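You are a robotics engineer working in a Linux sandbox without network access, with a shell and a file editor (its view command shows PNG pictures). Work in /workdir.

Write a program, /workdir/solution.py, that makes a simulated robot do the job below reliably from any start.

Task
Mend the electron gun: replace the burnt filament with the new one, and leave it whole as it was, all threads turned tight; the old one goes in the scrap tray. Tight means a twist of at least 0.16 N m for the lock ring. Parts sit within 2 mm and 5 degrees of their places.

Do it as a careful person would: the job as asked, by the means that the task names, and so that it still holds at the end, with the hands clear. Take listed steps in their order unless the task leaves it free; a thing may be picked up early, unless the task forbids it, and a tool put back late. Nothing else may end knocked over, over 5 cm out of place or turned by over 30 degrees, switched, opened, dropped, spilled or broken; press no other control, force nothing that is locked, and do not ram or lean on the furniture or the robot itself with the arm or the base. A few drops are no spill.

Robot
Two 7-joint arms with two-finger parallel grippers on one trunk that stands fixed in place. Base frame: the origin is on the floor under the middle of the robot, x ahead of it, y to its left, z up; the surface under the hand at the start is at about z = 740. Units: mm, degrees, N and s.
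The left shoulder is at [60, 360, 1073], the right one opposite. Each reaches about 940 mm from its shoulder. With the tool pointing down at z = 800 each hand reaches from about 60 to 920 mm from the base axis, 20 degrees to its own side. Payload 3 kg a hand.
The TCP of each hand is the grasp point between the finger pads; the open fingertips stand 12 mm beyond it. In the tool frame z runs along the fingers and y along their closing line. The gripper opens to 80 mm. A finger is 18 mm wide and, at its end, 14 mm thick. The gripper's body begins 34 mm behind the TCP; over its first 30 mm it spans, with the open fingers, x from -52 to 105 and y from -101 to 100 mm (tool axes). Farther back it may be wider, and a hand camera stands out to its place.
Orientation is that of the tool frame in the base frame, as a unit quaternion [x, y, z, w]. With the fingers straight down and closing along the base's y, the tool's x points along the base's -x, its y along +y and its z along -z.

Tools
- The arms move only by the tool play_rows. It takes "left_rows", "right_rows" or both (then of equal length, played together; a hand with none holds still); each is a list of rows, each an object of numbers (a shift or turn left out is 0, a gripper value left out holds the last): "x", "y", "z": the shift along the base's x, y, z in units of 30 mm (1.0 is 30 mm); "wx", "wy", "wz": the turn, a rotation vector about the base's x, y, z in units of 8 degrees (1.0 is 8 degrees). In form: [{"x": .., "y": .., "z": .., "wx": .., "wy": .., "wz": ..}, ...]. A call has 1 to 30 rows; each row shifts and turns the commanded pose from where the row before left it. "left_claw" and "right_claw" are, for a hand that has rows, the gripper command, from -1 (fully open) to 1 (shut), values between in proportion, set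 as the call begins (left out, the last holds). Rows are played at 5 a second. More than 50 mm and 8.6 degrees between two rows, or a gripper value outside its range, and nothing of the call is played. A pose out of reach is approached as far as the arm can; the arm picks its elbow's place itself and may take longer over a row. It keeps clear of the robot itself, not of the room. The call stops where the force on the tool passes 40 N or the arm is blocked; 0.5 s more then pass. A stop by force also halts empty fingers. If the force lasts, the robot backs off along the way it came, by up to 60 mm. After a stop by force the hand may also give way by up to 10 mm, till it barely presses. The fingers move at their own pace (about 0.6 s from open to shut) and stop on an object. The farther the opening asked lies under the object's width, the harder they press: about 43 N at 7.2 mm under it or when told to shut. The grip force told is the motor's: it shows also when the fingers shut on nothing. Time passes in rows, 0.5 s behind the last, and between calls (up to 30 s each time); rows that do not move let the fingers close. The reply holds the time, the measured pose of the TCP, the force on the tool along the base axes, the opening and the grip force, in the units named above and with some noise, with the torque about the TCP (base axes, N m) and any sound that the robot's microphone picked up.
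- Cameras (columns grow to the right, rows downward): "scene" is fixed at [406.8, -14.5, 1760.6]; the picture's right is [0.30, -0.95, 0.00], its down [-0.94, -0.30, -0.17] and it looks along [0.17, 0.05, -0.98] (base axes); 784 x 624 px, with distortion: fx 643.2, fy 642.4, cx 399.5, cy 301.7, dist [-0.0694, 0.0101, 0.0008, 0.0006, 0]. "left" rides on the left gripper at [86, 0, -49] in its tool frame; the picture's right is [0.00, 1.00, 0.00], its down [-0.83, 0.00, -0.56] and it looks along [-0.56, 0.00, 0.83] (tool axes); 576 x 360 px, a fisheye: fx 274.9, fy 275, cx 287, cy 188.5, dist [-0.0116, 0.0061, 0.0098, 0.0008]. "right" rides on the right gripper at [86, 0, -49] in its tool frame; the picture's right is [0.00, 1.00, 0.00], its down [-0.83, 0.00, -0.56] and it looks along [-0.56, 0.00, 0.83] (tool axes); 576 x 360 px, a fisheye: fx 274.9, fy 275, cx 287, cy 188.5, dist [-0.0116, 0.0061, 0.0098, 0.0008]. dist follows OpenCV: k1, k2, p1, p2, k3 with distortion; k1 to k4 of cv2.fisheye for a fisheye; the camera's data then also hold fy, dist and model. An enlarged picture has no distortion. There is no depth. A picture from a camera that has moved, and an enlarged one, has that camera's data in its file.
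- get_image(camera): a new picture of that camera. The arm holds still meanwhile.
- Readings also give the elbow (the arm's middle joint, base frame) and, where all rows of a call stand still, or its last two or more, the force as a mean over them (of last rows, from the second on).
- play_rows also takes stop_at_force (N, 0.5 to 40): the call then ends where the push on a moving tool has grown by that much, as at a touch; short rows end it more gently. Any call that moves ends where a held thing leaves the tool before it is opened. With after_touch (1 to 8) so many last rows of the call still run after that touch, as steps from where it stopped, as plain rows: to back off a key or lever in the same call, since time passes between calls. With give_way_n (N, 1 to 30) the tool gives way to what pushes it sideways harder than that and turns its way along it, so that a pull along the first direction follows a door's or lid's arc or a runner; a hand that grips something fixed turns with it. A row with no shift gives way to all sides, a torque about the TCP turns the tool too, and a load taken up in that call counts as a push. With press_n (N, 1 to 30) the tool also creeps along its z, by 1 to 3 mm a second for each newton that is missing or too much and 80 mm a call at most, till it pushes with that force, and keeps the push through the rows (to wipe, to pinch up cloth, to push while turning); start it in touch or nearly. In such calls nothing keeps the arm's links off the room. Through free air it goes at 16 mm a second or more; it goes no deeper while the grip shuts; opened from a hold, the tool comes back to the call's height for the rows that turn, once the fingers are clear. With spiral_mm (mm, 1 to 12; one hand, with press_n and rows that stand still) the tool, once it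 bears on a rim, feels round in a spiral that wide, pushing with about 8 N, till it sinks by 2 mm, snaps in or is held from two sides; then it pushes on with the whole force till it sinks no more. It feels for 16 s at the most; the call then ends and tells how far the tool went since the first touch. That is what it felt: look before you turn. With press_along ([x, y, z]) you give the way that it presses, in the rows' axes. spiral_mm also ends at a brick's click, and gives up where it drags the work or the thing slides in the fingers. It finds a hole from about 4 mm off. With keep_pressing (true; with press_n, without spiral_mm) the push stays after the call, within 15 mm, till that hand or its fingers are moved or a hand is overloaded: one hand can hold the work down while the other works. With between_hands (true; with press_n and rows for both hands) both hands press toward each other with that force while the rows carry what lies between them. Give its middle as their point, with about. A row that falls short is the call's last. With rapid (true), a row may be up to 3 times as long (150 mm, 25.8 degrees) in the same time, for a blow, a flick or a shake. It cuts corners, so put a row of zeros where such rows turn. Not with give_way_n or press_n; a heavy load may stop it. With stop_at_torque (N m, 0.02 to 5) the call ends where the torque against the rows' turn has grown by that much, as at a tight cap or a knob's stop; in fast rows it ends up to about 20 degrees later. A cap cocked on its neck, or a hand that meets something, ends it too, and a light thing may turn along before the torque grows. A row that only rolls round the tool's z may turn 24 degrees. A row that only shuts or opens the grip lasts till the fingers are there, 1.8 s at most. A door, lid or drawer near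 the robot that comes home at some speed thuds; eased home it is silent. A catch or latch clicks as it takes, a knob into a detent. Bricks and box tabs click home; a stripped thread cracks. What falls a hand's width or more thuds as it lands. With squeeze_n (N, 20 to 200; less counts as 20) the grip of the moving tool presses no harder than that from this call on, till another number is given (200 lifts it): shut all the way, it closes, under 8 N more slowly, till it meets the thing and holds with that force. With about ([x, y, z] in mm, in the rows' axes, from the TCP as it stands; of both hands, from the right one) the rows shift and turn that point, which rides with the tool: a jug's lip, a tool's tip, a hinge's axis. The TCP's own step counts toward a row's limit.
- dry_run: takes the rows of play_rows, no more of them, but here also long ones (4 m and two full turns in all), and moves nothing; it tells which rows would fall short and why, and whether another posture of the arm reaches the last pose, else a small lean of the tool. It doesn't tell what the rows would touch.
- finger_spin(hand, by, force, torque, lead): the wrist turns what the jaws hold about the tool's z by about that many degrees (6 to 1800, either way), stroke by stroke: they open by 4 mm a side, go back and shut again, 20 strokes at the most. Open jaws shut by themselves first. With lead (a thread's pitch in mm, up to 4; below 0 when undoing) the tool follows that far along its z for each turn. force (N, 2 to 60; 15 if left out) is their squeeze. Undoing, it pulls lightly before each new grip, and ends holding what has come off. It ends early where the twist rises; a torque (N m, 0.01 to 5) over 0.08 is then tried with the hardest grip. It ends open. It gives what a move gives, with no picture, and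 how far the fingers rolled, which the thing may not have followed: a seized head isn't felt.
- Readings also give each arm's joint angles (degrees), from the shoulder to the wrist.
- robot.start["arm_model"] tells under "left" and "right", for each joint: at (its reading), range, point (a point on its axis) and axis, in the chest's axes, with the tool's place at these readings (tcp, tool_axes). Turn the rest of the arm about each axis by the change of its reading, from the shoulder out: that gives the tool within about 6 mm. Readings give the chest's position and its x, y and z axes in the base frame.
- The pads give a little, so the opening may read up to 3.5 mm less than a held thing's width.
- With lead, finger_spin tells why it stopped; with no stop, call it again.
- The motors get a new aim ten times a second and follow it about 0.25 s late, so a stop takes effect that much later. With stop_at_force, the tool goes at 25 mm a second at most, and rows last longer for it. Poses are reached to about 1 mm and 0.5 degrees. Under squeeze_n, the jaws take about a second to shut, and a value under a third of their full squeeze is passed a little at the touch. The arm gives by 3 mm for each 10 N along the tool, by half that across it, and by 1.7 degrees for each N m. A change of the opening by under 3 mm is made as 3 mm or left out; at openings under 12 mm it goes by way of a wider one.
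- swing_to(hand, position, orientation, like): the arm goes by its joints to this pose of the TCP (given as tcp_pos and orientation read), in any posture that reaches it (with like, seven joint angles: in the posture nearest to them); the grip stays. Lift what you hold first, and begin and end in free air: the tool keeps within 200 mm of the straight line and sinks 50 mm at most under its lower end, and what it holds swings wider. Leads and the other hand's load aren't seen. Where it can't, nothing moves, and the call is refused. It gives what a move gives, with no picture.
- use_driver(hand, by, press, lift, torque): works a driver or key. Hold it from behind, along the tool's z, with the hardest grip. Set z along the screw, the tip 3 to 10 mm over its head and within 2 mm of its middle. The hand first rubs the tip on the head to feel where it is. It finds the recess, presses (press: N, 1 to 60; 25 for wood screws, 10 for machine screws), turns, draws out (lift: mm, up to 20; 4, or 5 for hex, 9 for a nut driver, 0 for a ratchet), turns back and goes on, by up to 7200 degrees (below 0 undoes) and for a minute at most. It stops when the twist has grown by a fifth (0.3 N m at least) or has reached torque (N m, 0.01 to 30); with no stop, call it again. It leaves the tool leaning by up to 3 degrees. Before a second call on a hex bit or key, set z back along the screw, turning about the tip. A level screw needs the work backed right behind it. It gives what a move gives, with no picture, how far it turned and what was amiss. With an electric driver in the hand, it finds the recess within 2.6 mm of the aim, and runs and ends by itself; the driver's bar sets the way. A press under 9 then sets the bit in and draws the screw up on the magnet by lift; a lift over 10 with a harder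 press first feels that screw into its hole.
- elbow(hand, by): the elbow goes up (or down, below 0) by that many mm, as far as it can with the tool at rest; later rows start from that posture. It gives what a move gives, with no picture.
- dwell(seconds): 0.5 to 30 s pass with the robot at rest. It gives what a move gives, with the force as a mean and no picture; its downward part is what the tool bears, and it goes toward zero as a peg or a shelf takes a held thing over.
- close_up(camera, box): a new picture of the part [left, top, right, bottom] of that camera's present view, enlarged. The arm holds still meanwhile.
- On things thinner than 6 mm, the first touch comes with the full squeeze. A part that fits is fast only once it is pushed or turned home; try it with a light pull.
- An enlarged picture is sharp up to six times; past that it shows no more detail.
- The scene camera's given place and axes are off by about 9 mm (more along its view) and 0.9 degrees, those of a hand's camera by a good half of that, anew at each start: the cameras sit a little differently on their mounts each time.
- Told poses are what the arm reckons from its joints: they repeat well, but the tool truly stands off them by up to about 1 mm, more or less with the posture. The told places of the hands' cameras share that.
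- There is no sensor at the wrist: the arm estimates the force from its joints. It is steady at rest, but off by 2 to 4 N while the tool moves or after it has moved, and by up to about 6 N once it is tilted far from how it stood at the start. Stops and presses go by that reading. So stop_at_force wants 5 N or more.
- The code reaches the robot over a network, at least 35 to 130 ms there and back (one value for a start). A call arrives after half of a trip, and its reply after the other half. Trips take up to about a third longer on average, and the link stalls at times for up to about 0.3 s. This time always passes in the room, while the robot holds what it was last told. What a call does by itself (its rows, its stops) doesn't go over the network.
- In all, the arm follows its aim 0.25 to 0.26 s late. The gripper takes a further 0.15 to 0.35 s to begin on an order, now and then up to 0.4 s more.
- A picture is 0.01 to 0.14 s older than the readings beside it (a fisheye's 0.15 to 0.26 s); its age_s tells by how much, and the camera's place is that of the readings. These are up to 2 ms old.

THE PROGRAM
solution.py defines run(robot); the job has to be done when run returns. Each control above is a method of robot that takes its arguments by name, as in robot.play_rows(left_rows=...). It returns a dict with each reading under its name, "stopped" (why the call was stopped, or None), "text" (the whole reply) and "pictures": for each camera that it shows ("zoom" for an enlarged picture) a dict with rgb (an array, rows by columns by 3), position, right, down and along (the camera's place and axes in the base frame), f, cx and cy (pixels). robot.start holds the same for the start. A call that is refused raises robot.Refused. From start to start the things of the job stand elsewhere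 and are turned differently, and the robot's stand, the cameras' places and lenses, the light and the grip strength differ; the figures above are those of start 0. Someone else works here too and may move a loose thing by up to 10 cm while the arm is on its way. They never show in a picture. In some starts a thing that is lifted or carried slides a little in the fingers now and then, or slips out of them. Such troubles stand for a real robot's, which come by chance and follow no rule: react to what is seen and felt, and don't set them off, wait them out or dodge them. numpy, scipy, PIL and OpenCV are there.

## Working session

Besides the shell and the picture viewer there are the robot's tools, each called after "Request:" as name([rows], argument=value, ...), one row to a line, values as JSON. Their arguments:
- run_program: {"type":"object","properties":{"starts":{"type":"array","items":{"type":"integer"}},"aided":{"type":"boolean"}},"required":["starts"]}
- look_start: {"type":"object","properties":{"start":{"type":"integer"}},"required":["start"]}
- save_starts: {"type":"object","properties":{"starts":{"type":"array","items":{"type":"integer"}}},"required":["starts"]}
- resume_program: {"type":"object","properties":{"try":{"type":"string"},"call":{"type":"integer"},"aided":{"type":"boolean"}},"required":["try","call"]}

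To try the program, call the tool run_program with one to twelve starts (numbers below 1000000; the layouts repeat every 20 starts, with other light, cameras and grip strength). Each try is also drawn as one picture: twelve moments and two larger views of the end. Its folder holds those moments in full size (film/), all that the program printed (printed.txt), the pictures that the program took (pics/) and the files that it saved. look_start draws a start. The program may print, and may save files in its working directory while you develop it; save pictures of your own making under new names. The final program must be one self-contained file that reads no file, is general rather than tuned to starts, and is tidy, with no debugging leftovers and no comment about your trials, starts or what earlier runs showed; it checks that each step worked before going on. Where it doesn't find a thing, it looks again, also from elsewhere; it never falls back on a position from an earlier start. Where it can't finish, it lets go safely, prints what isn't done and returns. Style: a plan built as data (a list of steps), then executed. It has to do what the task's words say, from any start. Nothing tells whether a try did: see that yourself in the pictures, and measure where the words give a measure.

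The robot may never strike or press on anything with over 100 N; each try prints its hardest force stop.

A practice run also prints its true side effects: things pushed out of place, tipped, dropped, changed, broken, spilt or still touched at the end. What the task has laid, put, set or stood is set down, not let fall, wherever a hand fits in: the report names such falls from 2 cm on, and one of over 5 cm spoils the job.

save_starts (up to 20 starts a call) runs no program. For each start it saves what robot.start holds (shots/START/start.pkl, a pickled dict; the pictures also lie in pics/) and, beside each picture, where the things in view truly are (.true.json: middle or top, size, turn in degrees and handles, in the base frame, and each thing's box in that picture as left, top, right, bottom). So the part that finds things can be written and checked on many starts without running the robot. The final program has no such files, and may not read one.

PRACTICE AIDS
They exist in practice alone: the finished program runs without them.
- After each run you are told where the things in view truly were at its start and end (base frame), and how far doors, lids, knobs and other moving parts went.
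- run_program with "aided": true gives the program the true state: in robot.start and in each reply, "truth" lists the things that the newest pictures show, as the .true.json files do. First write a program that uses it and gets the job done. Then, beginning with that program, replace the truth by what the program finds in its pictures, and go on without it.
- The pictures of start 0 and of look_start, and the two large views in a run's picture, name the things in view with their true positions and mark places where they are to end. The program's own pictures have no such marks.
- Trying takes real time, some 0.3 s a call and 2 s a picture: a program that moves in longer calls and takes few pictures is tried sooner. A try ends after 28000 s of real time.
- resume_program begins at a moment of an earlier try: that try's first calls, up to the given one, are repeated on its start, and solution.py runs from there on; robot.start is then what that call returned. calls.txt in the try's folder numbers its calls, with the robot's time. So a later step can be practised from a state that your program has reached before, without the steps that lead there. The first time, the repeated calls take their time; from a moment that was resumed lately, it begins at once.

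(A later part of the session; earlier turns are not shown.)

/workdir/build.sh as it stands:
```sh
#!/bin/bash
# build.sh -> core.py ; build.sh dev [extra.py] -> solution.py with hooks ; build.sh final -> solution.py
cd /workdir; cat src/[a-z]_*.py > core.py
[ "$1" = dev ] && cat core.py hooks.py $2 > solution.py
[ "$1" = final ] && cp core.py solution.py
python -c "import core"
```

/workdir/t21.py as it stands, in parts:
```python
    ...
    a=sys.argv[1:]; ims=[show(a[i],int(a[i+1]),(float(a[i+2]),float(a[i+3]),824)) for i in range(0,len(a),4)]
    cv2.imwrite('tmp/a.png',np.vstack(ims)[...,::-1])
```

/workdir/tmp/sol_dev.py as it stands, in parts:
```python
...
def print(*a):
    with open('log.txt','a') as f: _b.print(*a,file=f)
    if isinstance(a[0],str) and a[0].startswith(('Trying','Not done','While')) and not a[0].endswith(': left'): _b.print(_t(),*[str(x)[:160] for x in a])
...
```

Request:
run_program(starts=[112,113,114,115,116,117,118,119,120,121,122,123])

```text
start 112: the program ran to its end; ended at 490 s after 247 calls; force stops 0; side effects: none; picture: runs/026_start112/film.png
truly, at the start (base frame, mm): new filament middle [463.0, 97.0, 753.0], turned 148.0 degrees; dust cover middle [570.0, 100.0, 846.0], turned -90.0 degrees; lock ring middle [570.0, 100.0, 823.0], turned -90.0 degrees; gun scrap top [640.0, -85.0, 744.0], turned -123.0 degrees; filament holder middle [512.0, -53.0, 747.0], turned -101.0 degrees; scrap tray middle [640.0, -85.0, 753.0], turned -123.0 degrees
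truly, at the end (base frame, mm): new filament middle [570.0, 100.0, 830.0], turned -91.0 degrees; dust cover middle [571.0, 100.0, 846.0], turned -89.0 degrees; lock ring middle [570.0, 100.0, 823.0], turned -57.0 degrees; burnt filament middle [646.0, -84.0, 757.0], turned 149.0 degrees; gun scrap top [640.0, -85.0, 744.0], turned -123.0 degrees
Done: find the gun, the scrap tray and the new filament
Done: take off the dust cover
Done: unscrew the lock ring and take it off
Done: take off the grid cup
Done: take off the spacer ring
Done: put the burnt filament in the scrap tray
Done: find the holes of the socket
Done: plug in the new filament
Done: put back the spacer ring
Done: put back the grid cup
Done: put back the lock ring
Done: turn the lock ring tight
Done: put back the dust cover
Done: take the hands clear

start 113: the program ran to its end; ended at 620 s after 293 calls; force stops 1, the hardest at 40 N; side effects: none; picture: runs/026_start113/film.png
truly, at the start (base frame, mm): new filament middle [496.0, -149.0, 753.0], turned 104.0 degrees; dust cover middle [570.0, 0.0, 846.0], turned -90.0 degrees; lock ring middle [570.0, 0.0, 823.0], turned -90.0 degrees; gun scrap top [722.0, -254.0, 744.0], turned -92.0 degrees; filament holder middle [552.0, -191.0, 747.0], turned -88.0 degrees; leaflet middle [815.0, 35.0, 873.0], turned -88.0 degrees; scrap tray middle [722.0, -254.0, 753.0], turned -92.0 degrees
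truly, at the end (base frame, mm): grid cup middle [570.0, 1.0, 840.0], turned -89.0 degrees; dust cover middle [570.0, 0.0, 846.0], turned -89.0 degrees; lock ring middle [570.0, 0.0, 823.0], turned 80.0 degrees; burnt filament middle [724.0, -255.0, 757.0], turned 177.0 degrees; gun scrap top [722.0, -254.0, 744.0], turned -93.0 degrees
Done: find the gun, the scrap tray and the new filament
Done: take off the dust cover
Done: unscrew the lock ring and take it off
Done: take off the grid cup
Trying to take off the spacer ring: stopped in row 1 (right hand): the force on the tool passed its limit at 40 N (the readings are from after the stop); the commanded pose is now the measured one
Done: take off the spacer ring
Done: put the burnt filament in the scrap tray
Done: find the holes of the socket
Done: plug in the new filament
Done: put back the spacer ring
Done: put back the grid cup
Done: put back the lock ring
Done: turn the lock ring tight
Done: put back the dust cover
Done: take the hands clear

start 114: the program ran to its end; ended at 479 s after 248 calls; force stops 0; side effects: none; picture: runs/026_start114/film.png
truly, at the start (base frame, mm): new filament middle [455.0, -168.0, 753.0], turned -79.0 degrees; dust cover middle [570.0, 100.0, 846.0], turned -90.0 degrees; lock ring middle [570.0, 100.0, 823.0], turned -90.0 degrees; gun scrap top [620.0, -168.0, 744.0], turned -128.0 degrees; scrap tray middle [620.0, -168.0, 753.0], turned -128.0 degrees; leaflet middle [822.0, 174.0, 873.0], turned -102.0 degrees; filament holder middle [488.0, -27.0, 747.0], turned -94.0 degrees
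truly, at the end (base frame, mm): new filament middle [570.0, 100.0, 830.0], turned -90.0 degrees; dust cover middle [570.0, 100.0, 846.0], turned -90.0 degrees; lock ring middle [570.0, 100.0, 823.0], turned -56.0 degrees; burnt filament middle [623.0, -168.0, 757.0], turned 149.0 degrees; gun scrap top [620.0, -168.0, 744.0], turned -128.0 degrees
Done: find the gun, the scrap tray and the new filament
Done: take off the dust cover
Done: unscrew the lock ring and take it off
Done: take off the grid cup
Done: take off the spacer ring
Done: put the burnt filament in the scrap tray
Done: find the holes of the socket
Done: plug in the new filament
Done: put back the spacer ring
Done: put back the grid cup
Done: put back the lock ring
Done: turn the lock ring tight
Done: put back the dust cover
Done: take the hands clear

start 115: the program ran to its end; ended at 511 s after 252 calls; force stops 0; side effects: none; picture: runs/026_start115/film.png
truly, at the start (base frame, mm): new filament middle [484.0, 60.0, 753.0], turned 11.0 degrees; dust cover middle [570.0, 200.0, 846.0], turned -90.0 degrees; lock ring middle [570.0, 200.0, 823.0], turned -90.0 degrees; gun scrap top [721.0, -42.0, 744.0], turned -90.0 degrees; scrap tray middle [721.0, -42.0, 753.0], turned -90.0 degrees; filament holder middle [477.0, -1.0, 747.0], turned -118.0 degrees
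truly, at the end (base frame, mm): new filament middle [570.0, 200.0, 830.0], turned 87.0 degrees; dust cover middle [570.0, 200.0, 846.0], turned -90.0 degrees; lock ring middle [570.0, 200.0, 823.0], turned -89.0 degrees; burnt filament middle [724.0, -42.0, 757.0], turned 164.0 degrees; gun scrap top [721.0, -42.0, 744.0], turned -90.0 degrees
Done: find the gun, the scrap tray and the new filament
Done: take off the dust cover
Done: unscrew the lock ring and take it off
Done: take off the grid cup
Done: take off the spacer ring
Done: put the burnt filament in the scrap tray
Done: find the holes of the socket
Done: plug in the new filament
Done: put back the spacer ring
Done: put back the grid cup
Done: put back the lock ring
Done: turn the lock ring tight
Done: put back the dust cover
Done: take the hands clear

start 116: the program ran to its end; ended at 547 s after 281 calls; force stops 0; side effects: none; picture: runs/026_start116/film.png
truly, at the start (base frame, mm): new filament middle [631.0, 66.0, 753.0], turned -87.0 degrees; dust cover middle [620.0, 200.0, 846.0], turned -90.0 degrees; lock ring middle [620.0, 200.0, 823.0], turned -90.0 degrees; gun scrap top [765.0, -37.0, 744.0], turned -83.0 degrees; scrap tray middle [765.0, -37.0, 753.0], turned -83.0 degrees; filament holder middle [562.0, -20.0, 747.0], turned -88.0 degrees
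truly, at the end (base frame, mm): new filament middle [620.0, 200.0, 830.0], turned -90.0 degrees; dust cover middle [620.0, 200.0, 845.0], turned -90.0 degrees; lock ring middle [620.0, 200.0, 823.0], turned -45.0 degrees; burnt filament middle [768.0, -38.0, 757.0], turned -147.0 degrees; gun scrap top [765.0, -37.0, 744.0], turned -83.0 degrees
Done: find the gun, the scrap tray and the new filament
Done: take off the dust cover
Done: unscrew the lock ring and take it off
Done: take off the grid cup
Done: take off the spacer ring
Done: put the burnt filament in the scrap tray
Done: find the holes of the socket
Done: plug in the new filament
Done: put back the spacer ring
Done: put back the grid cup
Done: put back the lock ring
Done: turn the lock ring tight
Done: put back the dust cover
Done: take the hands clear

start 117: the program ran to its end; ended at 494 s after 246 calls; force stops 0; side effects: none; picture: runs/026_start117/film.png
truly, at the start (base frame, mm): new filament middle [429.0, 64.0, 753.0], turned 138.0 degrees; dust cover middle [570.0, 100.0, 846.0], turned -90.0 degrees; lock ring middle [570.0, 100.0, 823.0], turned -90.0 degrees; gun scrap top [635.0, -85.0, 744.0], turned -96.0 degrees; filament holder middle [492.0, -101.0, 747.0], turned -83.0 degrees; scrap tray middle [635.0, -85.0, 753.0], turned -96.0 degrees
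truly, at the end (base frame, mm): new filament middle [570.0, 100.0, 830.0], turned 90.0 degrees; dust cover middle [570.0, 100.0, 846.0], turned -89.0 degrees; lock ring middle [570.0, 100.0, 823.0], turned -39.0 degrees; burnt filament middle [638.0, -85.0, 757.0], turned 149.0 degrees; gun scrap top [636.0, -85.0, 744.0], turned -96.0 degrees
Done: find the gun, the scrap tray and the new filament
Done: take off the dust cover
Done: unscrew the lock ring and take it off
Done: take off the grid cup
Done: take off the spacer ring
Done: put the burnt filament in the scrap tray
Done: find the holes of the socket
Done: plug in the new filament
Done: put back the spacer ring
Done: put back the grid cup
Done: put back the lock ring
Done: turn the lock ring tight
Done: put back the dust cover
Done: take the hands clear

start 118: the program ran to its end; ended at 496 s after 247 calls; force stops 0; side effects: none; picture: runs/026_start118/film.png
truly, at the start (base frame, mm): new filament middle [581.0, -27.0, 753.0], turned -45.0 degrees; dust cover middle [570.0, 100.0, 846.0], turned -90.0 degrees; lock ring middle [570.0, 100.0, 823.0], turned -90.0 degrees; gun scrap top [641.0, -143.0, 744.0], turned -91.0 degrees; filament holder middle [525.0, -135.0, 747.0], turned -83.0 degrees; scrap tray middle [641.0, -143.0, 753.0], turned -91.0 degrees; leaflet middle [797.0, 204.0, 873.0], turned -83.0 degrees
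truly, at the end (base frame, mm): new filament middle [570.0, 101.0, 830.0], turned -90.0 degrees; dust cover middle [570.0, 101.0, 846.0], turned -90.0 degrees; lock ring middle [570.0, 100.0, 823.0], turned 67.0 degrees; burnt filament middle [642.0, -143.0, 757.0], turned 149.0 degrees; gun scrap top [641.0, -143.0, 744.0], turned -91.0 degrees
Done: find the gun, the scrap tray and the new filament
Done: take off the dust cover
Done: unscrew the lock ring and take it off
Done: take off the grid cup
Done: take off the spacer ring
Done: put the burnt filament in the scrap tray
Done: find the holes of the socket
Done: plug in the new filament
Done: put back the spacer ring
Done: put back the grid cup
Done: put back the lock ring
Done: turn the lock ring tight
Done: put back the dust cover
Done: take the hands clear

start 119: the program ran to its end; ended at 553 s after 248 calls; force stops 0; side effects: none; picture: runs/026_start119/film.png
truly, at the start (base frame, mm): new filament middle [398.0, -32.0, 753.0], turned 36.0 degrees; dust cover middle [570.0, 100.0, 846.0], turned -90.0 degrees; lock ring middle [570.0, 100.0, 823.0], turned -90.0 degrees; gun scrap top [731.0, -105.0, 744.0], turned -71.0 degrees; scrap tray middle [731.0, -105.0, 753.0], turned -71.0 degrees; filament holder middle [555.0, -94.0, 747.0], turned -78.0 degrees; leaflet middle [808.0, 223.0, 873.0], turned -103.0 degrees
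truly, at the end (base frame, mm): new filament middle [570.0, 100.0, 830.0], turned -90.0 degrees; dust cover middle [570.0, 100.0, 846.0], turned -92.0 degrees; lock ring middle [570.0, 100.0, 823.0], turned -83.0 degrees; burnt filament middle [732.0, -106.0, 757.0], turned 134.0 degrees; gun scrap top [731.0, -105.0, 744.0], turned -71.0 degrees
Done: find the gun, the scrap tray and the new filament
Done: take off the dust cover
Done: unscrew the lock ring and take it off
Done: take off the grid cup
Done: take off the spacer ring
Done: put the burnt filament in the scrap tray
Done: find the holes of the socket
Done: plug in the new filament
Done: put back the spacer ring
Done: put back the grid cup
Done: put back the lock ring
Done: turn the lock ring tight
Done: put back the dust cover
Done: take the hands clear

start 120: the program ran to its end; ended at 541 s after 283 calls; force stops 0; side effects: none; picture: runs/026_start120/film.png
truly, at the start (base frame, mm): new filament middle [495.0, -60.0, 751.0], turned 58.0 degrees; dust cover middle [620.0, 100.0, 846.0], turned -90.0 degrees; lock ring middle [620.0, 100.0, 823.0], turned -90.0 degrees; gun scrap top [654.0, -195.0, 744.0], turned -81.0 degrees; scrap tray middle [654.0, -195.0, 753.0], turned -81.0 degrees; filament holder middle [567.0, -46.0, 747.0], turned -97.0 degrees
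truly, at the end (base frame, mm): new filament middle [620.0, 100.0, 830.0], turned 89.0 degrees; dust cover middle [620.0, 100.0, 846.0], turned -91.0 degrees; lock ring middle [620.0, 100.0, 823.0], turned -106.0 degrees; burnt filament middle [656.0, -196.0, 757.0], turned 149.0 degrees; gun scrap top [654.0, -195.0, 744.0], turned -81.0 degrees
Done: find the gun, the scrap tray and the new filament
Done: take off the dust cover
Done: unscrew the lock ring and take it off
Done: take off the grid cup
Done: take off the spacer ring
Done: put the burnt filament in the scrap tray
Done: find the holes of the socket
Done: plug in the new filament
Done: put back the spacer ring
Done: put back the grid cup
Done: put back the lock ring
Done: turn the lock ring tight
Done: put back the dust cover
Done: take the hands clear

start 121: the program ran to its end; ended at 516 s after 258 calls; force stops 1, the hardest at 40 N; side effects: none; picture: runs/026_start121/film.png
truly, at the start (base frame, mm): new filament middle [655.0, -68.0, 753.0], turned 14.0 degrees; dust cover middle [670.0, 50.0, 846.0], turned -90.0 degrees; lock ring middle [670.0, 50.0, 823.0], turned -90.0 degrees; gun scrap top [778.0, -146.0, 744.0], turned -106.0 degrees; filament holder middle [578.0, -119.0, 747.0], turned -63.0 degrees; scrap tray middle [778.0, -146.0, 753.0], turned -106.0 degrees
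truly, at the end (base frame, mm): new filament middle [670.0, 50.0, 830.0], turned 90.0 degrees; dust cover middle [670.0, 50.0, 846.0], turned -90.0 degrees; lock ring middle [670.0, 50.0, 823.0], turned -58.0 degrees; burnt filament middle [781.0, -146.0, 757.0], turned 134.0 degrees; gun scrap top [778.0, -146.0, 744.0], turned -106.0 degrees
Done: find the gun, the scrap tray and the new filament
Done: take off the dust cover
Done: unscrew the lock ring and take it off
Done: take off the grid cup
Done: take off the spacer ring
Done: put the burnt filament in the scrap tray
Done: find the holes of the socket
Done: plug in the new filament
Done: put back the spacer ring
Trying to put back the grid cup: stopped in row 1 (right hand): the force on the tool passed its limit at 40 N (the readings are from after the stop); the commanded pose is now the measured one
Done: put back the grid cup
Done: put back the lock ring
Done: turn the lock ring tight
Done: put back the dust cover
Done: take the hands clear

start 122: the program ran to its end; ended at 504 s after 246 calls; force stops 0; side effects: none; picture: runs/026_start122/film.png
truly, at the start (base frame, mm): new filament middle [526.0, -31.0, 753.0], turned 149.0 degrees; dust cover middle [620.0, 100.0, 846.0], turned -90.0 degrees; lock ring middle [620.0, 100.0, 823.0], turned -90.0 degrees; gun scrap top [689.0, -147.0, 744.0], turned -58.0 degrees; scrap tray middle [689.0, -147.0, 753.0], turned -58.0 degrees
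truly, at the end (base frame, mm): new filament middle [620.0, 100.0, 830.0], turned 91.0 degrees; dust cover middle [620.0, 100.0, 846.0], turned -90.0 degrees; lock ring middle [620.0, 100.0, 823.0], turned -104.0 degrees; burnt filament middle [693.0, -147.0, 757.0], turned 149.0 degrees; gun scrap top [689.0, -147.0, 744.0], turned -58.0 degrees
Done: find the gun, the scrap tray and the new filament
Done: take off the dust cover
Done: unscrew the lock ring and take it off
Done: take off the grid cup
Done: take off the spacer ring
Done: put the burnt filament in the scrap tray
Done: find the holes of the socket
Done: plug in the new filament
Done: put back the spacer ring
Done: put back the grid cup
Done: put back the lock ring
Done: turn the lock ring tight
Done: put back the dust cover
Done: take the hands clear

start 123: the program ran to its end; ended at 509 s after 246 calls; force stops 0; side effects: none; picture: runs/026_start123/film.png
truly, at the start (base frame, mm): new filament middle [527.0, -97.0, 753.0], turned 58.0 degrees; dust cover middle [570.0, 200.0, 846.0], turned -90.0 degrees; lock ring middle [570.0, 200.0, 823.0], turned -90.0 degrees; gun scrap top [634.0, 11.0, 744.0], turned -93.0 degrees; filament holder middle [521.0, 18.0, 747.0], turned -70.0 degrees; scrap tray middle [634.0, 11.0, 753.0], turned -93.0 degrees; leaflet middle [765.0, 304.0, 873.0], turned -93.0 degrees
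truly, at the end (base frame, mm): new filament middle [570.0, 200.0, 830.0], turned 91.0 degrees; dust cover middle [570.0, 200.0, 846.0], turned -90.0 degrees; lock ring middle [570.0, 200.0, 823.0], turned 66.0 degrees; burnt filament middle [636.0, 11.0, 757.0], turned 179.0 degrees; gun scrap top [634.0, 11.0, 744.0], turned -93.0 degrees
Done: find the gun, the scrap tray and the new filament
Done: take off the dust cover
Done: unscrew the lock ring and take it off
Done: take off the grid cup
Done: take off the spacer ring
Done: put the burnt filament in the scrap tray
Done: find the holes of the socket
Done: plug in the new filament
Done: put back the spacer ring
Done: put back the grid cup
Done: put back the lock ring
Done: turn the lock ring tight
Done: put back the dust cover
Done: take the hands clear
```

View /workdir/runs/026_start113/film.png

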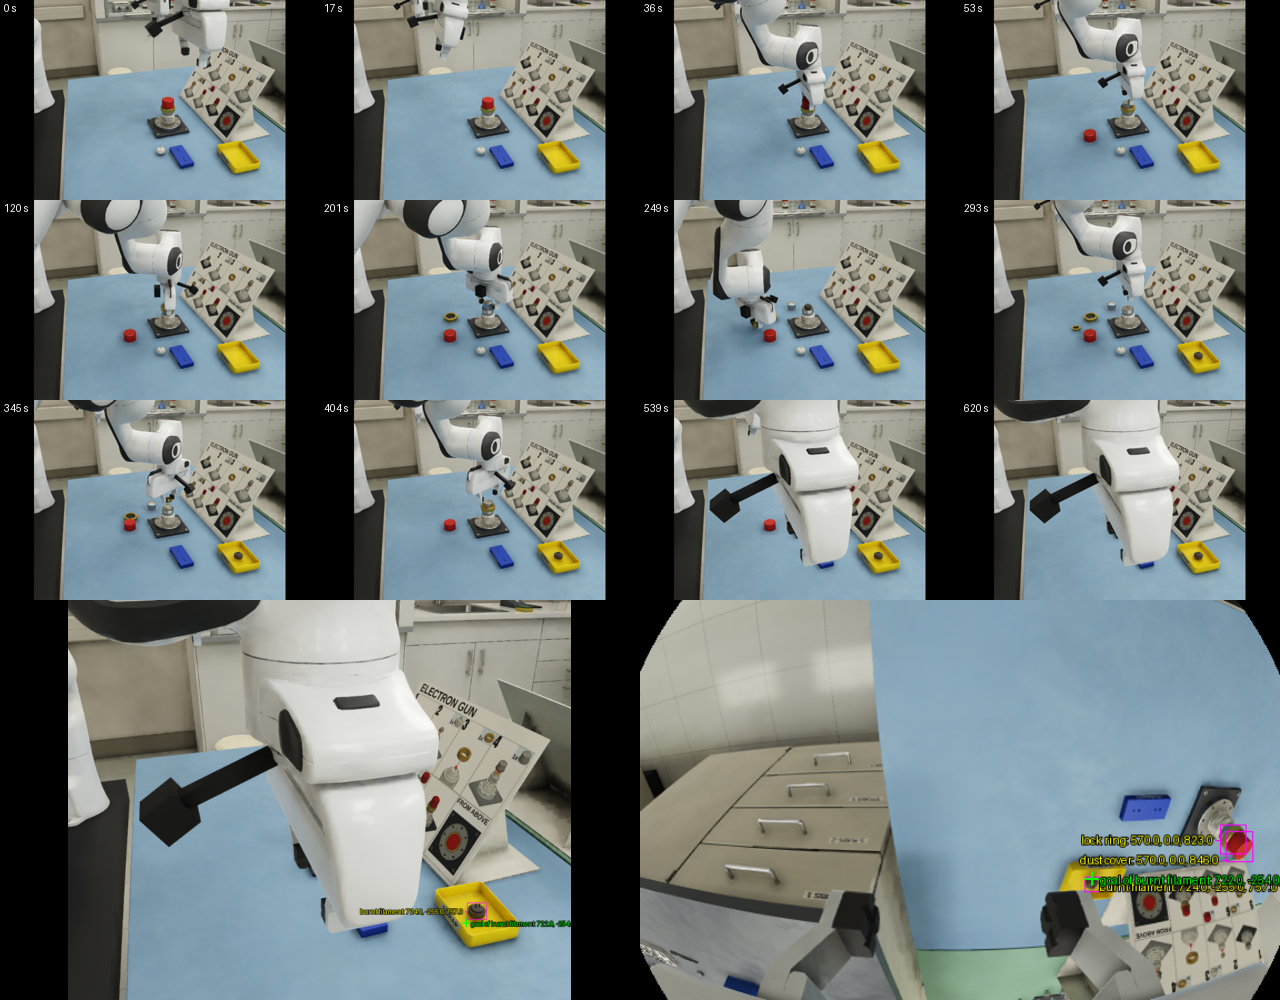

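```bash
cd /workdir/runs/026_start113; ls; ls pics | wc -l; grep -n -i "stop\|force" calls.txt | cut -c1-200 | head -20; sed -n 1,12p calls.txt | cut -c1-200
```

```text
calls.txt
film
film.png
pics
printed.txt
solution.py
134
1 2.2 s play_rows
2 4.2 s play_rows
3 5.5 s play_rows
4 5.6 s close_up
5 7.0 s play_rows
6 7.2 s close_up
7 8.2 s play_rows
8 8.3 s get_image
9 10.4 s play_rows
10 11.2 s play_rows
11 11.3 s get_image
12 14.2 s play_rows
```

```bash
cd /workdir; cat > sh.py <<'EOF'
import sys,glob,cv2,numpy as np,os
d=sys.argv[1]; a,b=int(sys.argv[2]),int(sys.argv[3]); cols=int(sys.argv[4]) if len(sys.argv)>4 else 6
fs=[f for f in sorted(glob.glob(f'runs/{d}/pics/*.png')+glob.glob(f'runs/{d}/pics/*.jpg')) if a<=int(os.path.basename(f)[:3])<=b]
W=1500//cols; ims=[]
for f in fs:
    im=cv2.imread(f); s=W/max(im.shape[:2]); im=cv2.resize(im,None,fx=s,fy=s,interpolation=cv2.INTER_AREA)
    c=np.zeros((W,W,3),np.uint8); c[:im.shape[0],:im.shape[1]]=im[:W,:W]; cv2.putText(c,os.path.basename(f)[:-4],(3,14),0,0.45,(0,0,255),1); ims.append(c)
while len(ims)%cols: ims.append(np.zeros((W,W,3),np.uint8))
cv2.imwrite('tmp/a.png',np.vstack([np.hstack(ims[i:i+cols]) for i in range(0,len(ims),cols)])); print(len(fs))
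EOF
ls runs/026_start113/pics | grep -v json | tr '\n' ' '; echo; awk '$2>195 && $2<300' runs/026_start113/calls.txt | awk '{printf "%s:%s:%s ",$1,$2,substr($4,1,5)}'
```

```text
000_left.png 000_right.png 000_scene.png 005_zoom.png 007_zoom.png 009_left.png 013_left.png 018_zoom.png 020_zoom.png 022_right.png 026_right.png 029_zoom.png 033_zoom.png 041_zoom.png 049_zoom.png 053_zoom.png 063_zoom.png 073_zoom.png 080_zoom.png 083_zoom.png 091_zoom.png 098_zoom.png 101_zoom.png 109_zoom.png 118_zoom.png 125_zoom.png 132_zoom.png 135_zoom.png 139_zoom.png 146_zoom.png 150_right.png 156_zoom.png 159_right.png 163_zoom.png 166_zoom.png 169_zoom.png 172_zoom.png 180_zoom.png 183_zoom.png 190_zoom.png 194_zoom.png 201_zoom.png 204_zoom.png 212_zoom.png 215_zoom.png 222_zoom.png 226_zoom.png 233_zoom.png 236_zoom.png 244_zoom.png 247_zoom.png 254_zoom.png 258_zoom.png 269_zoom.png 272_zoom.png 275_zoom.png 278_zoom.png 284_left.png 287_left.png 291_right.png 294_right.png 298_zoom.png 302_zoom.png 305_zoom.png 312_zoom.png 315_zoom.png 323_zoom.png 
68:195.7:play_ 69:195.9:close 70:196.6:dry_r 71:197.4:play_ 72:200.8:play_ 73:202.6:play_ 74:203.9:play_ 75:205.3:play_ 76:205.4:close 77:206.2:dry_r 78:209.3:play_ 79:211.9:play_ 80:213.3:play_ 81:214.9:play_ 82:215.0:close 83:215.8:dry_r 84:217.9:play_ 85:218.0:close 86:218.9:dry_r 87:219.7:play_ 88:223.2:play_ 89:224.4:play_ 90:225.7:play_ 91:226.9:play_ 92:227.0:close 93:227.6:dry_r 94:230.5:play_ 95:233.1:play_ 96:234.2:play_ 97:236.7:play_ 98:237.2:dry_r 99:238.4:play_ 100:238.6:close 101:239.4:dry_r 102:240.2:play_ 103:243.7:play_ 104:245.4:play_ 105:246.7:play_ 106:247.7:play_ 107:247.8:close 108:248.6:dry_r 109:249.4:play_ 110:252.4:play_ 111:253.6:play_ 112:255.3:play_ 113:255.4:close 114:256.2:dry_r 115:258.2:play_ 116:258.4:close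 117:259.3:dry_r 118:262.8:play_ 119:262.9:close 120:264.0:dry_r 121:264.8:play_ 122:268.3:play_ 123:270.0:play_ 124:271.3:play_ 125:272.5:play_ 126:272.6:close 127:277.3:play_ 128:278.5:play_ 129:278.7:get_i 130:279.0:dry_r 131:280.4:play_ 132:283.4:play_ 133:284.6:play_ 134:286.3:play_ 135:286.4:close 136:288.6:play_ 137:289.9:play_ 138:290.0:get_i 139:290.3:dry_r 140:292.8:play_ 141:292.9:close 142:293.1:dry_r 143:296.6:play_ 144:296.7:close 145:297.7:dry_r 
```

```bash
cd /workdir; python sh.py 026_start113 91 215 6
```

```text
25
```

View /workdir/tmp/a.png

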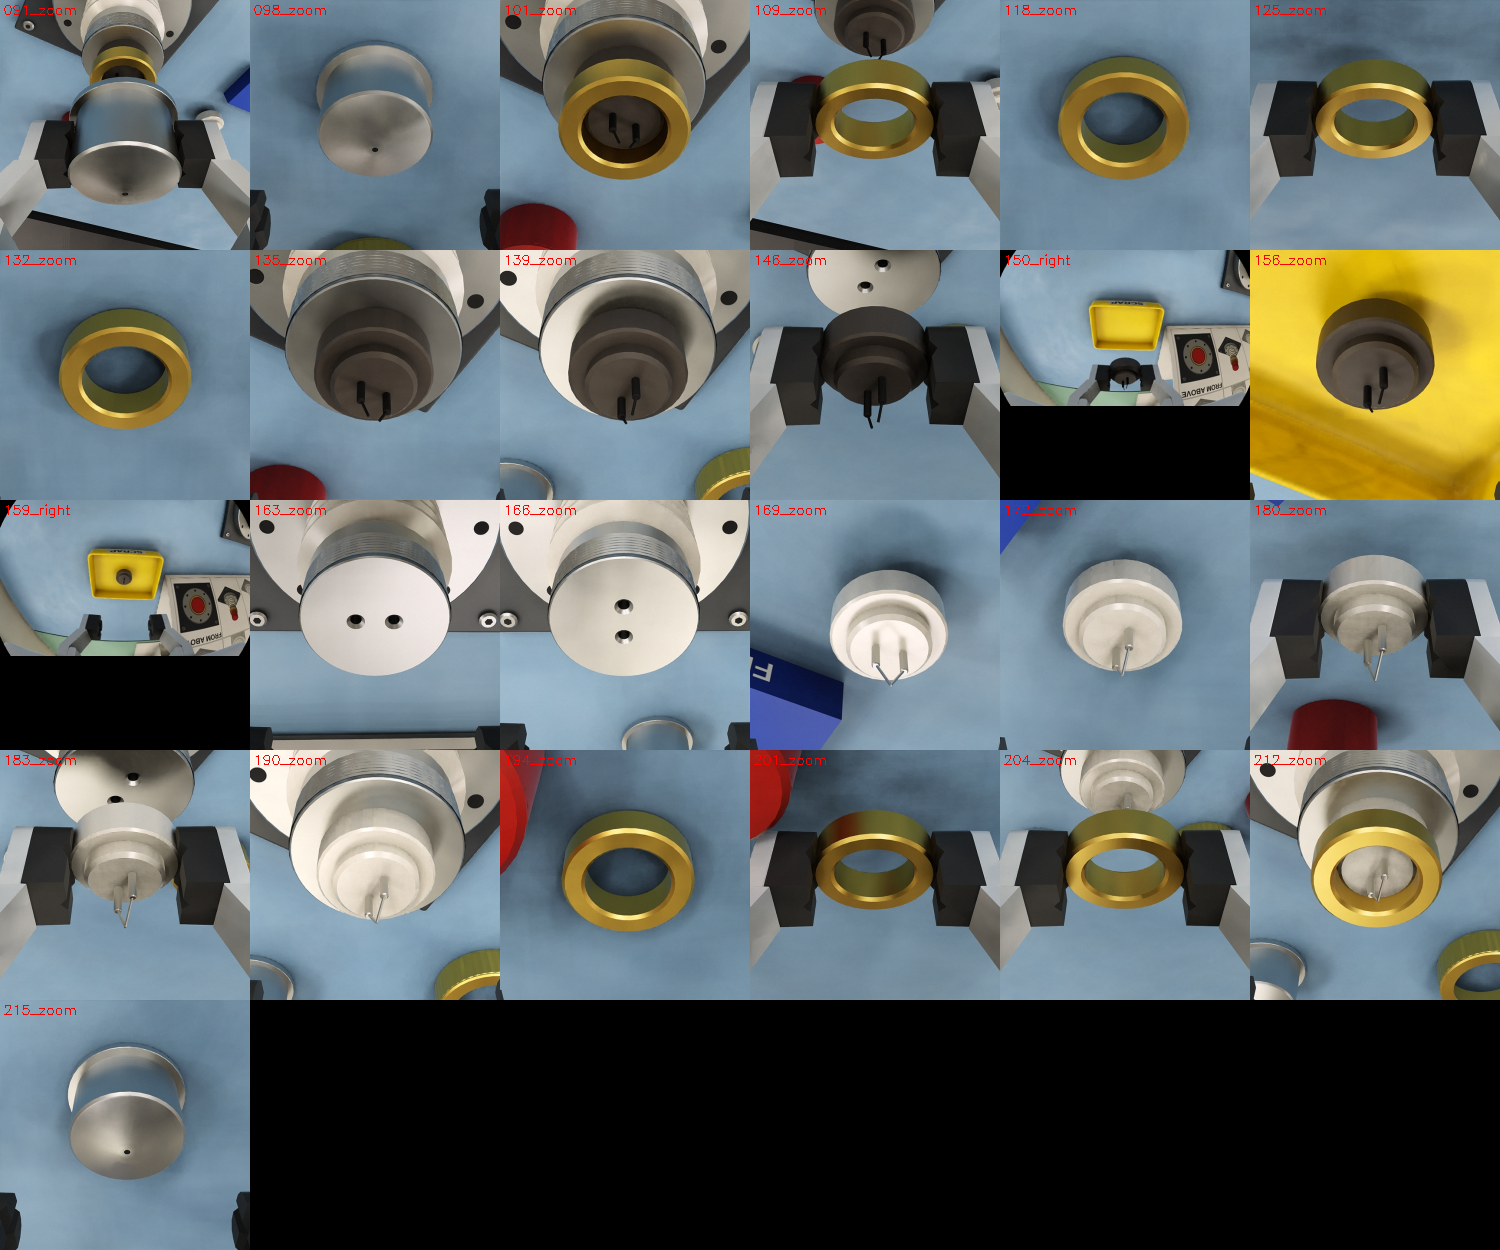

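```bash
cd /workdir; awk '$2>300 && $2<390' runs/026_start121/calls.txt | awk '{printf "%s:%s:%s ",$1,$2,substr($4,1,5)}'; echo; ls runs/026_start121/pics | grep -v json | tr '\n' ' '; cat > solution.py <<'EOF'
def run(robot):
    print("\n".join(l for l in robot.start["text"].split("\n") if not l.startswith(("left_","chest"))))
EOF
python sh.py 026_start121 185 250 6
```

```text
163:300.9:play_ 164:301.9:play_ 165:302.0:close 166:302.5:dry_r 167:305.6:play_ 168:305.7:close 169:306.1:dry_r 170:306.9:play_ 171:307.8:play_ 172:311.1:play_ 173:312.3:play_ 174:313.9:play_ 175:314.0:close 176:314.8:dry_r 177:316.8:play_ 178:316.9:close 179:317.8:dry_r 180:318.6:play_ 181:322.0:play_ 182:323.0:play_ 183:324.0:play_ 184:326.4:play_ 185:326.8:dry_r 186:328.0:play_ 187:328.1:close 188:328.8:dry_r 189:329.6:play_ 190:333.0:play_ 191:334.7:play_ 192:335.9:play_ 193:336.9:play_ 194:336.9:close 195:337.7:dry_r 196:340.6:play_ 197:340.7:close 198:341.3:dry_r 199:342.1:play_ 200:342.8:play_ 201:346.2:play_ 202:347.7:play_ 203:349.3:play_ 204:349.4:close 205:350.1:dry_r 206:352.5:play_ 207:352.6:close 208:353.2:dry_r 209:354.0:play_ 210:357.4:play_ 211:359.1:play_ 212:360.2:play_ 213:361.2:play_ 214:361.3:close 215:361.9:dry_r 216:364.8:play_ 217:364.9:close 218:365.5:dry_r 219:366.3:play_ 220:367.1:play_ 221:370.6:play_ 222:371.9:play_ 223:373.8:play_ 224:373.9:close 225:374.6:dry_r 226:375.8:play_ 227:375.9:close 228:376.7:dry_r 229:377.5:play_ 230:380.9:play_ 
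000_left.png 000_right.png 000_scene.png 006_zoom.png 008_zoom.png 010_left.png 014_left.png 019_zoom.png 021_zoom.png 023_right.png 027_right.png 030_zoom.png 034_zoom.png 042_zoom.png 050_zoom.png 054_zoom.png 064_zoom.png 076_zoom.png 083_zoom.png 087_zoom.png 095_zoom.png 102_zoom.png 105_zoom.png 113_zoom.png 119_zoom.png 123_zoom.png 126_zoom.png 134_zoom.png 137_right.png 144_zoom.png 147_right.png 150_zoom.png 153_zoom.png 157_zoom.png 160_zoom.png 168_zoom.png 171_zoom.png 179_zoom.png 182_zoom.png 189_zoom.png 193_zoom.png 200_zoom.png 203_zoom.png 213_zoom.png 220_zoom.png 224_zoom.png 231_zoom.png 234_zoom.png 242_zoom.png 245_zoom.png 252_zoom.png 255_zoom.png 267_zoom.png 270_zoom.png 277_zoom.png 280_zoom.png 288_zoom.png 11
```

Request:
resume_program(try="026_start113", call=95)

```text
start 113: the program ran to its end; ended at 233 s after 0 calls; force stops 0; side effects: gun spacer is still touched; picture: runs/027_start113/film.png
truly, at the start (base frame, mm): new filament middle [496.0, -149.0, 753.0], turned 104.0 degrees; dust cover middle [570.0, 0.0, 846.0], turned -90.0 degrees; lock ring middle [570.0, 0.0, 823.0], turned -90.0 degrees; gun scrap top [722.0, -254.0, 744.0], turned -92.0 degrees; filament holder middle [552.0, -191.0, 747.0], turned -88.0 degrees; leaflet middle [815.0, 35.0, 873.0], turned -88.0 degrees; scrap tray middle [722.0, -254.0, 753.0], turned -92.0 degrees
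truly, at the end (base frame, mm): new filament middle [496.0, -149.0, 753.0], turned 104.0 degrees; spacer ring middle [375.0, 41.0, 745.0], turned -83.0 degrees; grid cup middle [549.0, 159.0, 755.0], turned -90.0 degrees; dust cover middle [414.0, -36.0, 754.0], turned -90.0 degrees; lock ring middle [444.0, 98.0, 748.0], turned 135.0 degrees; burnt filament middle [570.0, 0.0, 830.0], turned -90.0 degrees; gun scrap top [722.0, -254.0, 744.0], turned -92.0 degrees; filament holder middle [552.0, -191.0, 747.0], turned -88.0 degrees; leaflet middle [815.0, 35.0, 873.0], turned -88.0 degrees
clock: 233.1
right_tcp_pos: [375.6, 42.1, 753.3]
right_orientation: [0.965, 0.26, 0.023, -0.006]
right_force: [1.7, 1.0, 1.3]
right_ft_torque: [-0.1, 0.17, 0.06]
right_gripper_width: 30.9
right_grasp_force: 39.2
right_joint angles: [11.4, 38.3, 34.0, 129.3, -56.3, 25.2, -118.2]
right_elbow: [295.1, -265.1, 1279.0]
right joints allow a turn about the tool's z of: [320.0, -100.0]
```

Request:
resume_program(try="026_start113", call=96)

```text
start 113: the program ran to its end; ended at 234 s after 0 calls; force stops 1, the hardest at 40 N; side effects: none; picture: runs/028_start113/film.png
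truly, at the start (base frame, mm): new filament middle [496.0, -149.0, 753.0], turned 104.0 degrees; dust cover middle [570.0, 0.0, 846.0], turned -90.0 degrees; lock ring middle [570.0, 0.0, 823.0], turned -90.0 degrees; gun scrap top [722.0, -254.0, 744.0], turned -92.0 degrees; filament holder middle [552.0, -191.0, 747.0], turned -88.0 degrees; leaflet middle [815.0, 35.0, 873.0], turned -88.0 degrees; scrap tray middle [722.0, -254.0, 753.0], turned -92.0 degrees
truly, at the end (base frame, mm): new filament middle [496.0, -149.0, 753.0], turned 104.0 degrees; spacer ring middle [375.0, 41.0, 744.0], turned -84.0 degrees; grid cup middle [549.0, 159.0, 755.0], turned -90.0 degrees; dust cover middle [414.0, -36.0, 754.0], turned -90.0 degrees; lock ring middle [444.0, 98.0, 748.0], turned 135.0 degrees; burnt filament middle [570.0, 0.0, 830.0], turned -90.0 degrees; gun scrap top [722.0, -254.0, 744.0], turned -92.0 degrees; filament holder middle [552.0, -191.0, 747.0], turned -88.0 degrees; leaflet middle [815.0, 35.0, 873.0], turned -88.0 degrees
clock: 234.2
right_tcp_pos: [374.8, 41.7, 752.8]
right_orientation: [0.965, 0.261, 0.022, -0.006]
right_force: [1.3, 1.1, -0.7]
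right_mean force: [1.29, 0.26, 2.9]
right_ft_torque: [-0.05, 0.09, -0.01]
right_gripper_width: 45.8
right_grasp_force: 0.1
right_joint angles: [11.4, 38.3, 34.0, 129.4, -56.3, 25.1, -118.2]
right_elbow: [296.1, -264.9, 1278.0]
right joints allow a turn about the tool's z of: [320.0, -100.0]
stops so far: 1, the hardest at 40 N
stopped in row 1 (right hand): the force on the tool passed its limit at 40 N (the readings are from after the stop); the commanded pose is now the measured one
```

View /workdir/tmp/a.png

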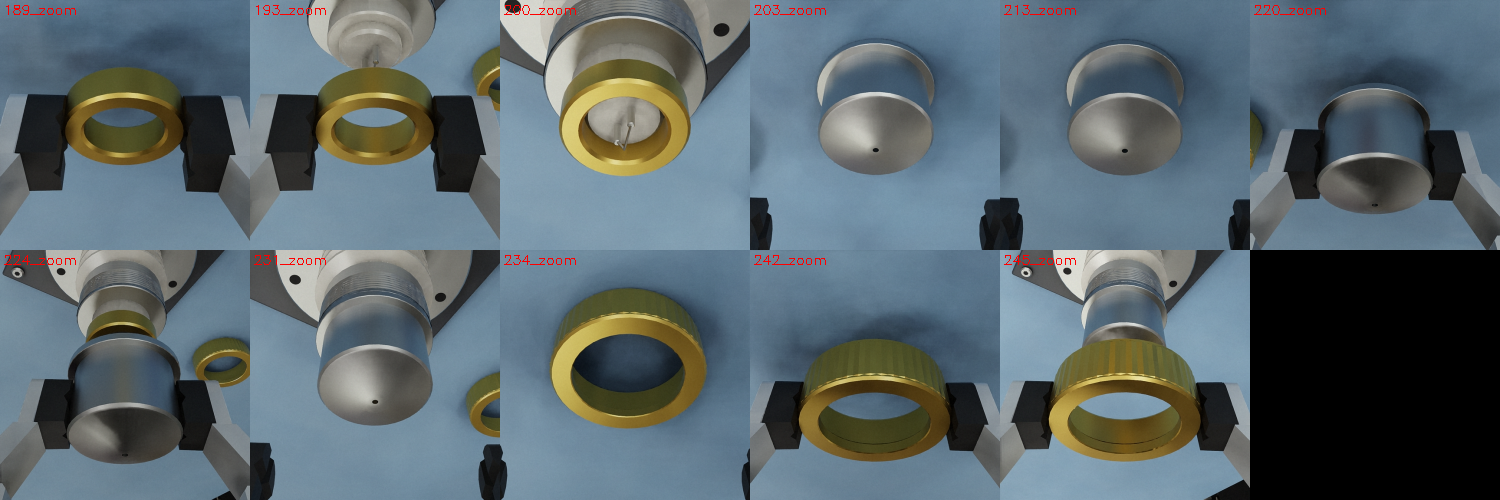

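Request:
resume_program(try="026_start121", call=181)

```text
start 121: the program ran to its end; ended at 322 s after 0 calls; force stops 0; side effects: none; picture: runs/029_start121/film.png
truly, at the start (base frame, mm): new filament middle [655.0, -68.0, 753.0], turned 14.0 degrees; dust cover middle [670.0, 50.0, 846.0], turned -90.0 degrees; lock ring middle [670.0, 50.0, 823.0], turned -90.0 degrees; gun scrap top [778.0, -146.0, 744.0], turned -106.0 degrees; filament holder middle [578.0, -119.0, 747.0], turned -63.0 degrees; scrap tray middle [778.0, -146.0, 753.0], turned -106.0 degrees
truly, at the end (base frame, mm): new filament middle [670.0, 50.0, 830.0], turned 90.0 degrees; spacer ring middle [670.0, 50.0, 838.0], turned -90.0 degrees; grid cup middle [462.0, 45.0, 755.0], turned -90.0 degrees; dust cover middle [524.0, -18.0, 754.0], turned -90.0 degrees; lock ring middle [522.0, 110.0, 748.0], turned -34.0 degrees; burnt filament middle [781.0, -146.0, 757.0], turned 134.0 degrees; gun scrap top [778.0, -146.0, 744.0], turned -106.0 degrees; filament holder middle [578.0, -119.0, 747.0], turned -63.0 degrees; scrap tray middle [778.0, -146.0, 753.0], turned -106.0 degrees
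clock: 322.0
right_tcp_pos: [462.6, 45.9, 759.9]
right_orientation: [0.866, -0.501, -0.003, -0.001]
right_force: [-0.5, -0.2, 1.5]
right_ft_torque: [-0.01, -0.12, 0.21]
right_gripper_width: 57.9
right_grasp_force: 0.1
right_joint angles: [24.1, 37.7, 19.1, 119.2, -25.5, 26.9, -57.3]
right_elbow: [281.9, -230.9, 1274.9]
right joints allow a turn about the tool's z of: [230.0, -170.0]
```

Request:
resume_program(try="026_start121", call=182)

```text
start 121: the program ran to its end; ended at 323 s after 0 calls; force stops 1, the hardest at 40 N; side effects: gun grid is still touched; picture: runs/030_start121/film.png
truly, at the start (base frame, mm): new filament middle [655.0, -68.0, 753.0], turned 14.0 degrees; dust cover middle [670.0, 50.0, 846.0], turned -90.0 degrees; lock ring middle [670.0, 50.0, 823.0], turned -90.0 degrees; gun scrap top [778.0, -146.0, 744.0], turned -106.0 degrees; filament holder middle [578.0, -119.0, 747.0], turned -63.0 degrees; scrap tray middle [778.0, -146.0, 753.0], turned -106.0 degrees
truly, at the end (base frame, mm): new filament middle [670.0, 50.0, 830.0], turned 90.0 degrees; spacer ring middle [670.0, 50.0, 838.0], turned -90.0 degrees; grid cup middle [463.0, 46.0, 756.0], turned -90.0 degrees; dust cover middle [524.0, -18.0, 754.0], turned -90.0 degrees; lock ring middle [522.0, 110.0, 748.0], turned -34.0 degrees; burnt filament middle [781.0, -146.0, 757.0], turned 134.0 degrees; gun scrap top [778.0, -146.0, 744.0], turned -106.0 degrees; filament holder middle [578.0, -119.0, 747.0], turned -63.0 degrees; scrap tray middle [778.0, -146.0, 753.0], turned -106.0 degrees
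clock: 323.0
right_tcp_pos: [462.5, 45.8, 760.2]
right_orientation: [0.865, -0.502, -0.002, -0.001]
right_force: [-0.4, 0.2, 1.4]
right_mean force: [-0.88, -0.57, 2.79]
right_ft_torque: [-0.11, -0.1, 0.09]
right_gripper_width: 37.8
right_grasp_force: 44.1
right_joint angles: [24.1, 37.7, 19.1, 119.3, -25.5, 26.9, -57.3]
right_elbow: [282.1, -230.9, 1275.0]
right joints allow a turn about the tool's z of: [230.0, -170.0]
stops so far: 1, the hardest at 40 N
stopped in row 1 (right hand): the force on the tool passed its limit at 40 N (the readings are from after the stop); the commanded pose is now the measured one
```

Request:
resume_program(try="026_start121", call=190)

```text
start 121: the program ran to its end; ended at 333 s after 0 calls; force stops 1, the hardest at 40 N; side effects: none; picture: runs/031_start121/film.png
truly, at the start (base frame, mm): new filament middle [655.0, -68.0, 753.0], turned 14.0 degrees; dust cover middle [670.0, 50.0, 846.0], turned -90.0 degrees; lock ring middle [670.0, 50.0, 823.0], turned -90.0 degrees; gun scrap top [778.0, -146.0, 744.0], turned -106.0 degrees; filament holder middle [578.0, -119.0, 747.0], turned -63.0 degrees; scrap tray middle [778.0, -146.0, 753.0], turned -106.0 degrees
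truly, at the end (base frame, mm): new filament middle [670.0, 50.0, 830.0], turned 90.0 degrees; spacer ring middle [670.0, 50.0, 838.0], turned -90.0 degrees; grid cup middle [463.0, 46.0, 755.0], turned -90.0 degrees; dust cover middle [524.0, -18.0, 754.0], turned -90.0 degrees; lock ring middle [522.0, 110.0, 748.0], turned -34.0 degrees; burnt filament middle [781.0, -146.0, 757.0], turned 134.0 degrees; gun scrap top [778.0, -146.0, 744.0], turned -106.0 degrees; filament holder middle [578.0, -119.0, 747.0], turned -63.0 degrees; scrap tray middle [778.0, -146.0, 753.0], turned -106.0 degrees
clock: 333.0
right_tcp_pos: [463.2, 45.8, 759.9]
right_orientation: [0.867, -0.498, -0.002, 0.001]
right_force: [1.0, -0.2, 1.2]
right_ft_torque: [-0.19, 0.16, 0.06]
right_gripper_width: 57.6
right_grasp_force: 0.1
right_joint angles: [24.1, 37.8, 19.2, 119.0, -25.9, 27.3, -57.4]
right_elbow: [281.9, -230.9, 1274.9]
right joints allow a turn about the tool's z of: [230.0, -170.0]
stops so far: 1, the hardest at 40 N
```

```bash
cd /workdir; ./build.sh final; python sh.py 026_start113 233 330 6; cp tmp/a.png tmp/a113.png; python sh.py 026_start116 28 330 10; cp tmp/a.png tmp/a116.png; python sh.py 026_start120 28 330 10; cp tmp/a.png tmp/a120.png
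```

```text
20
48
53
```

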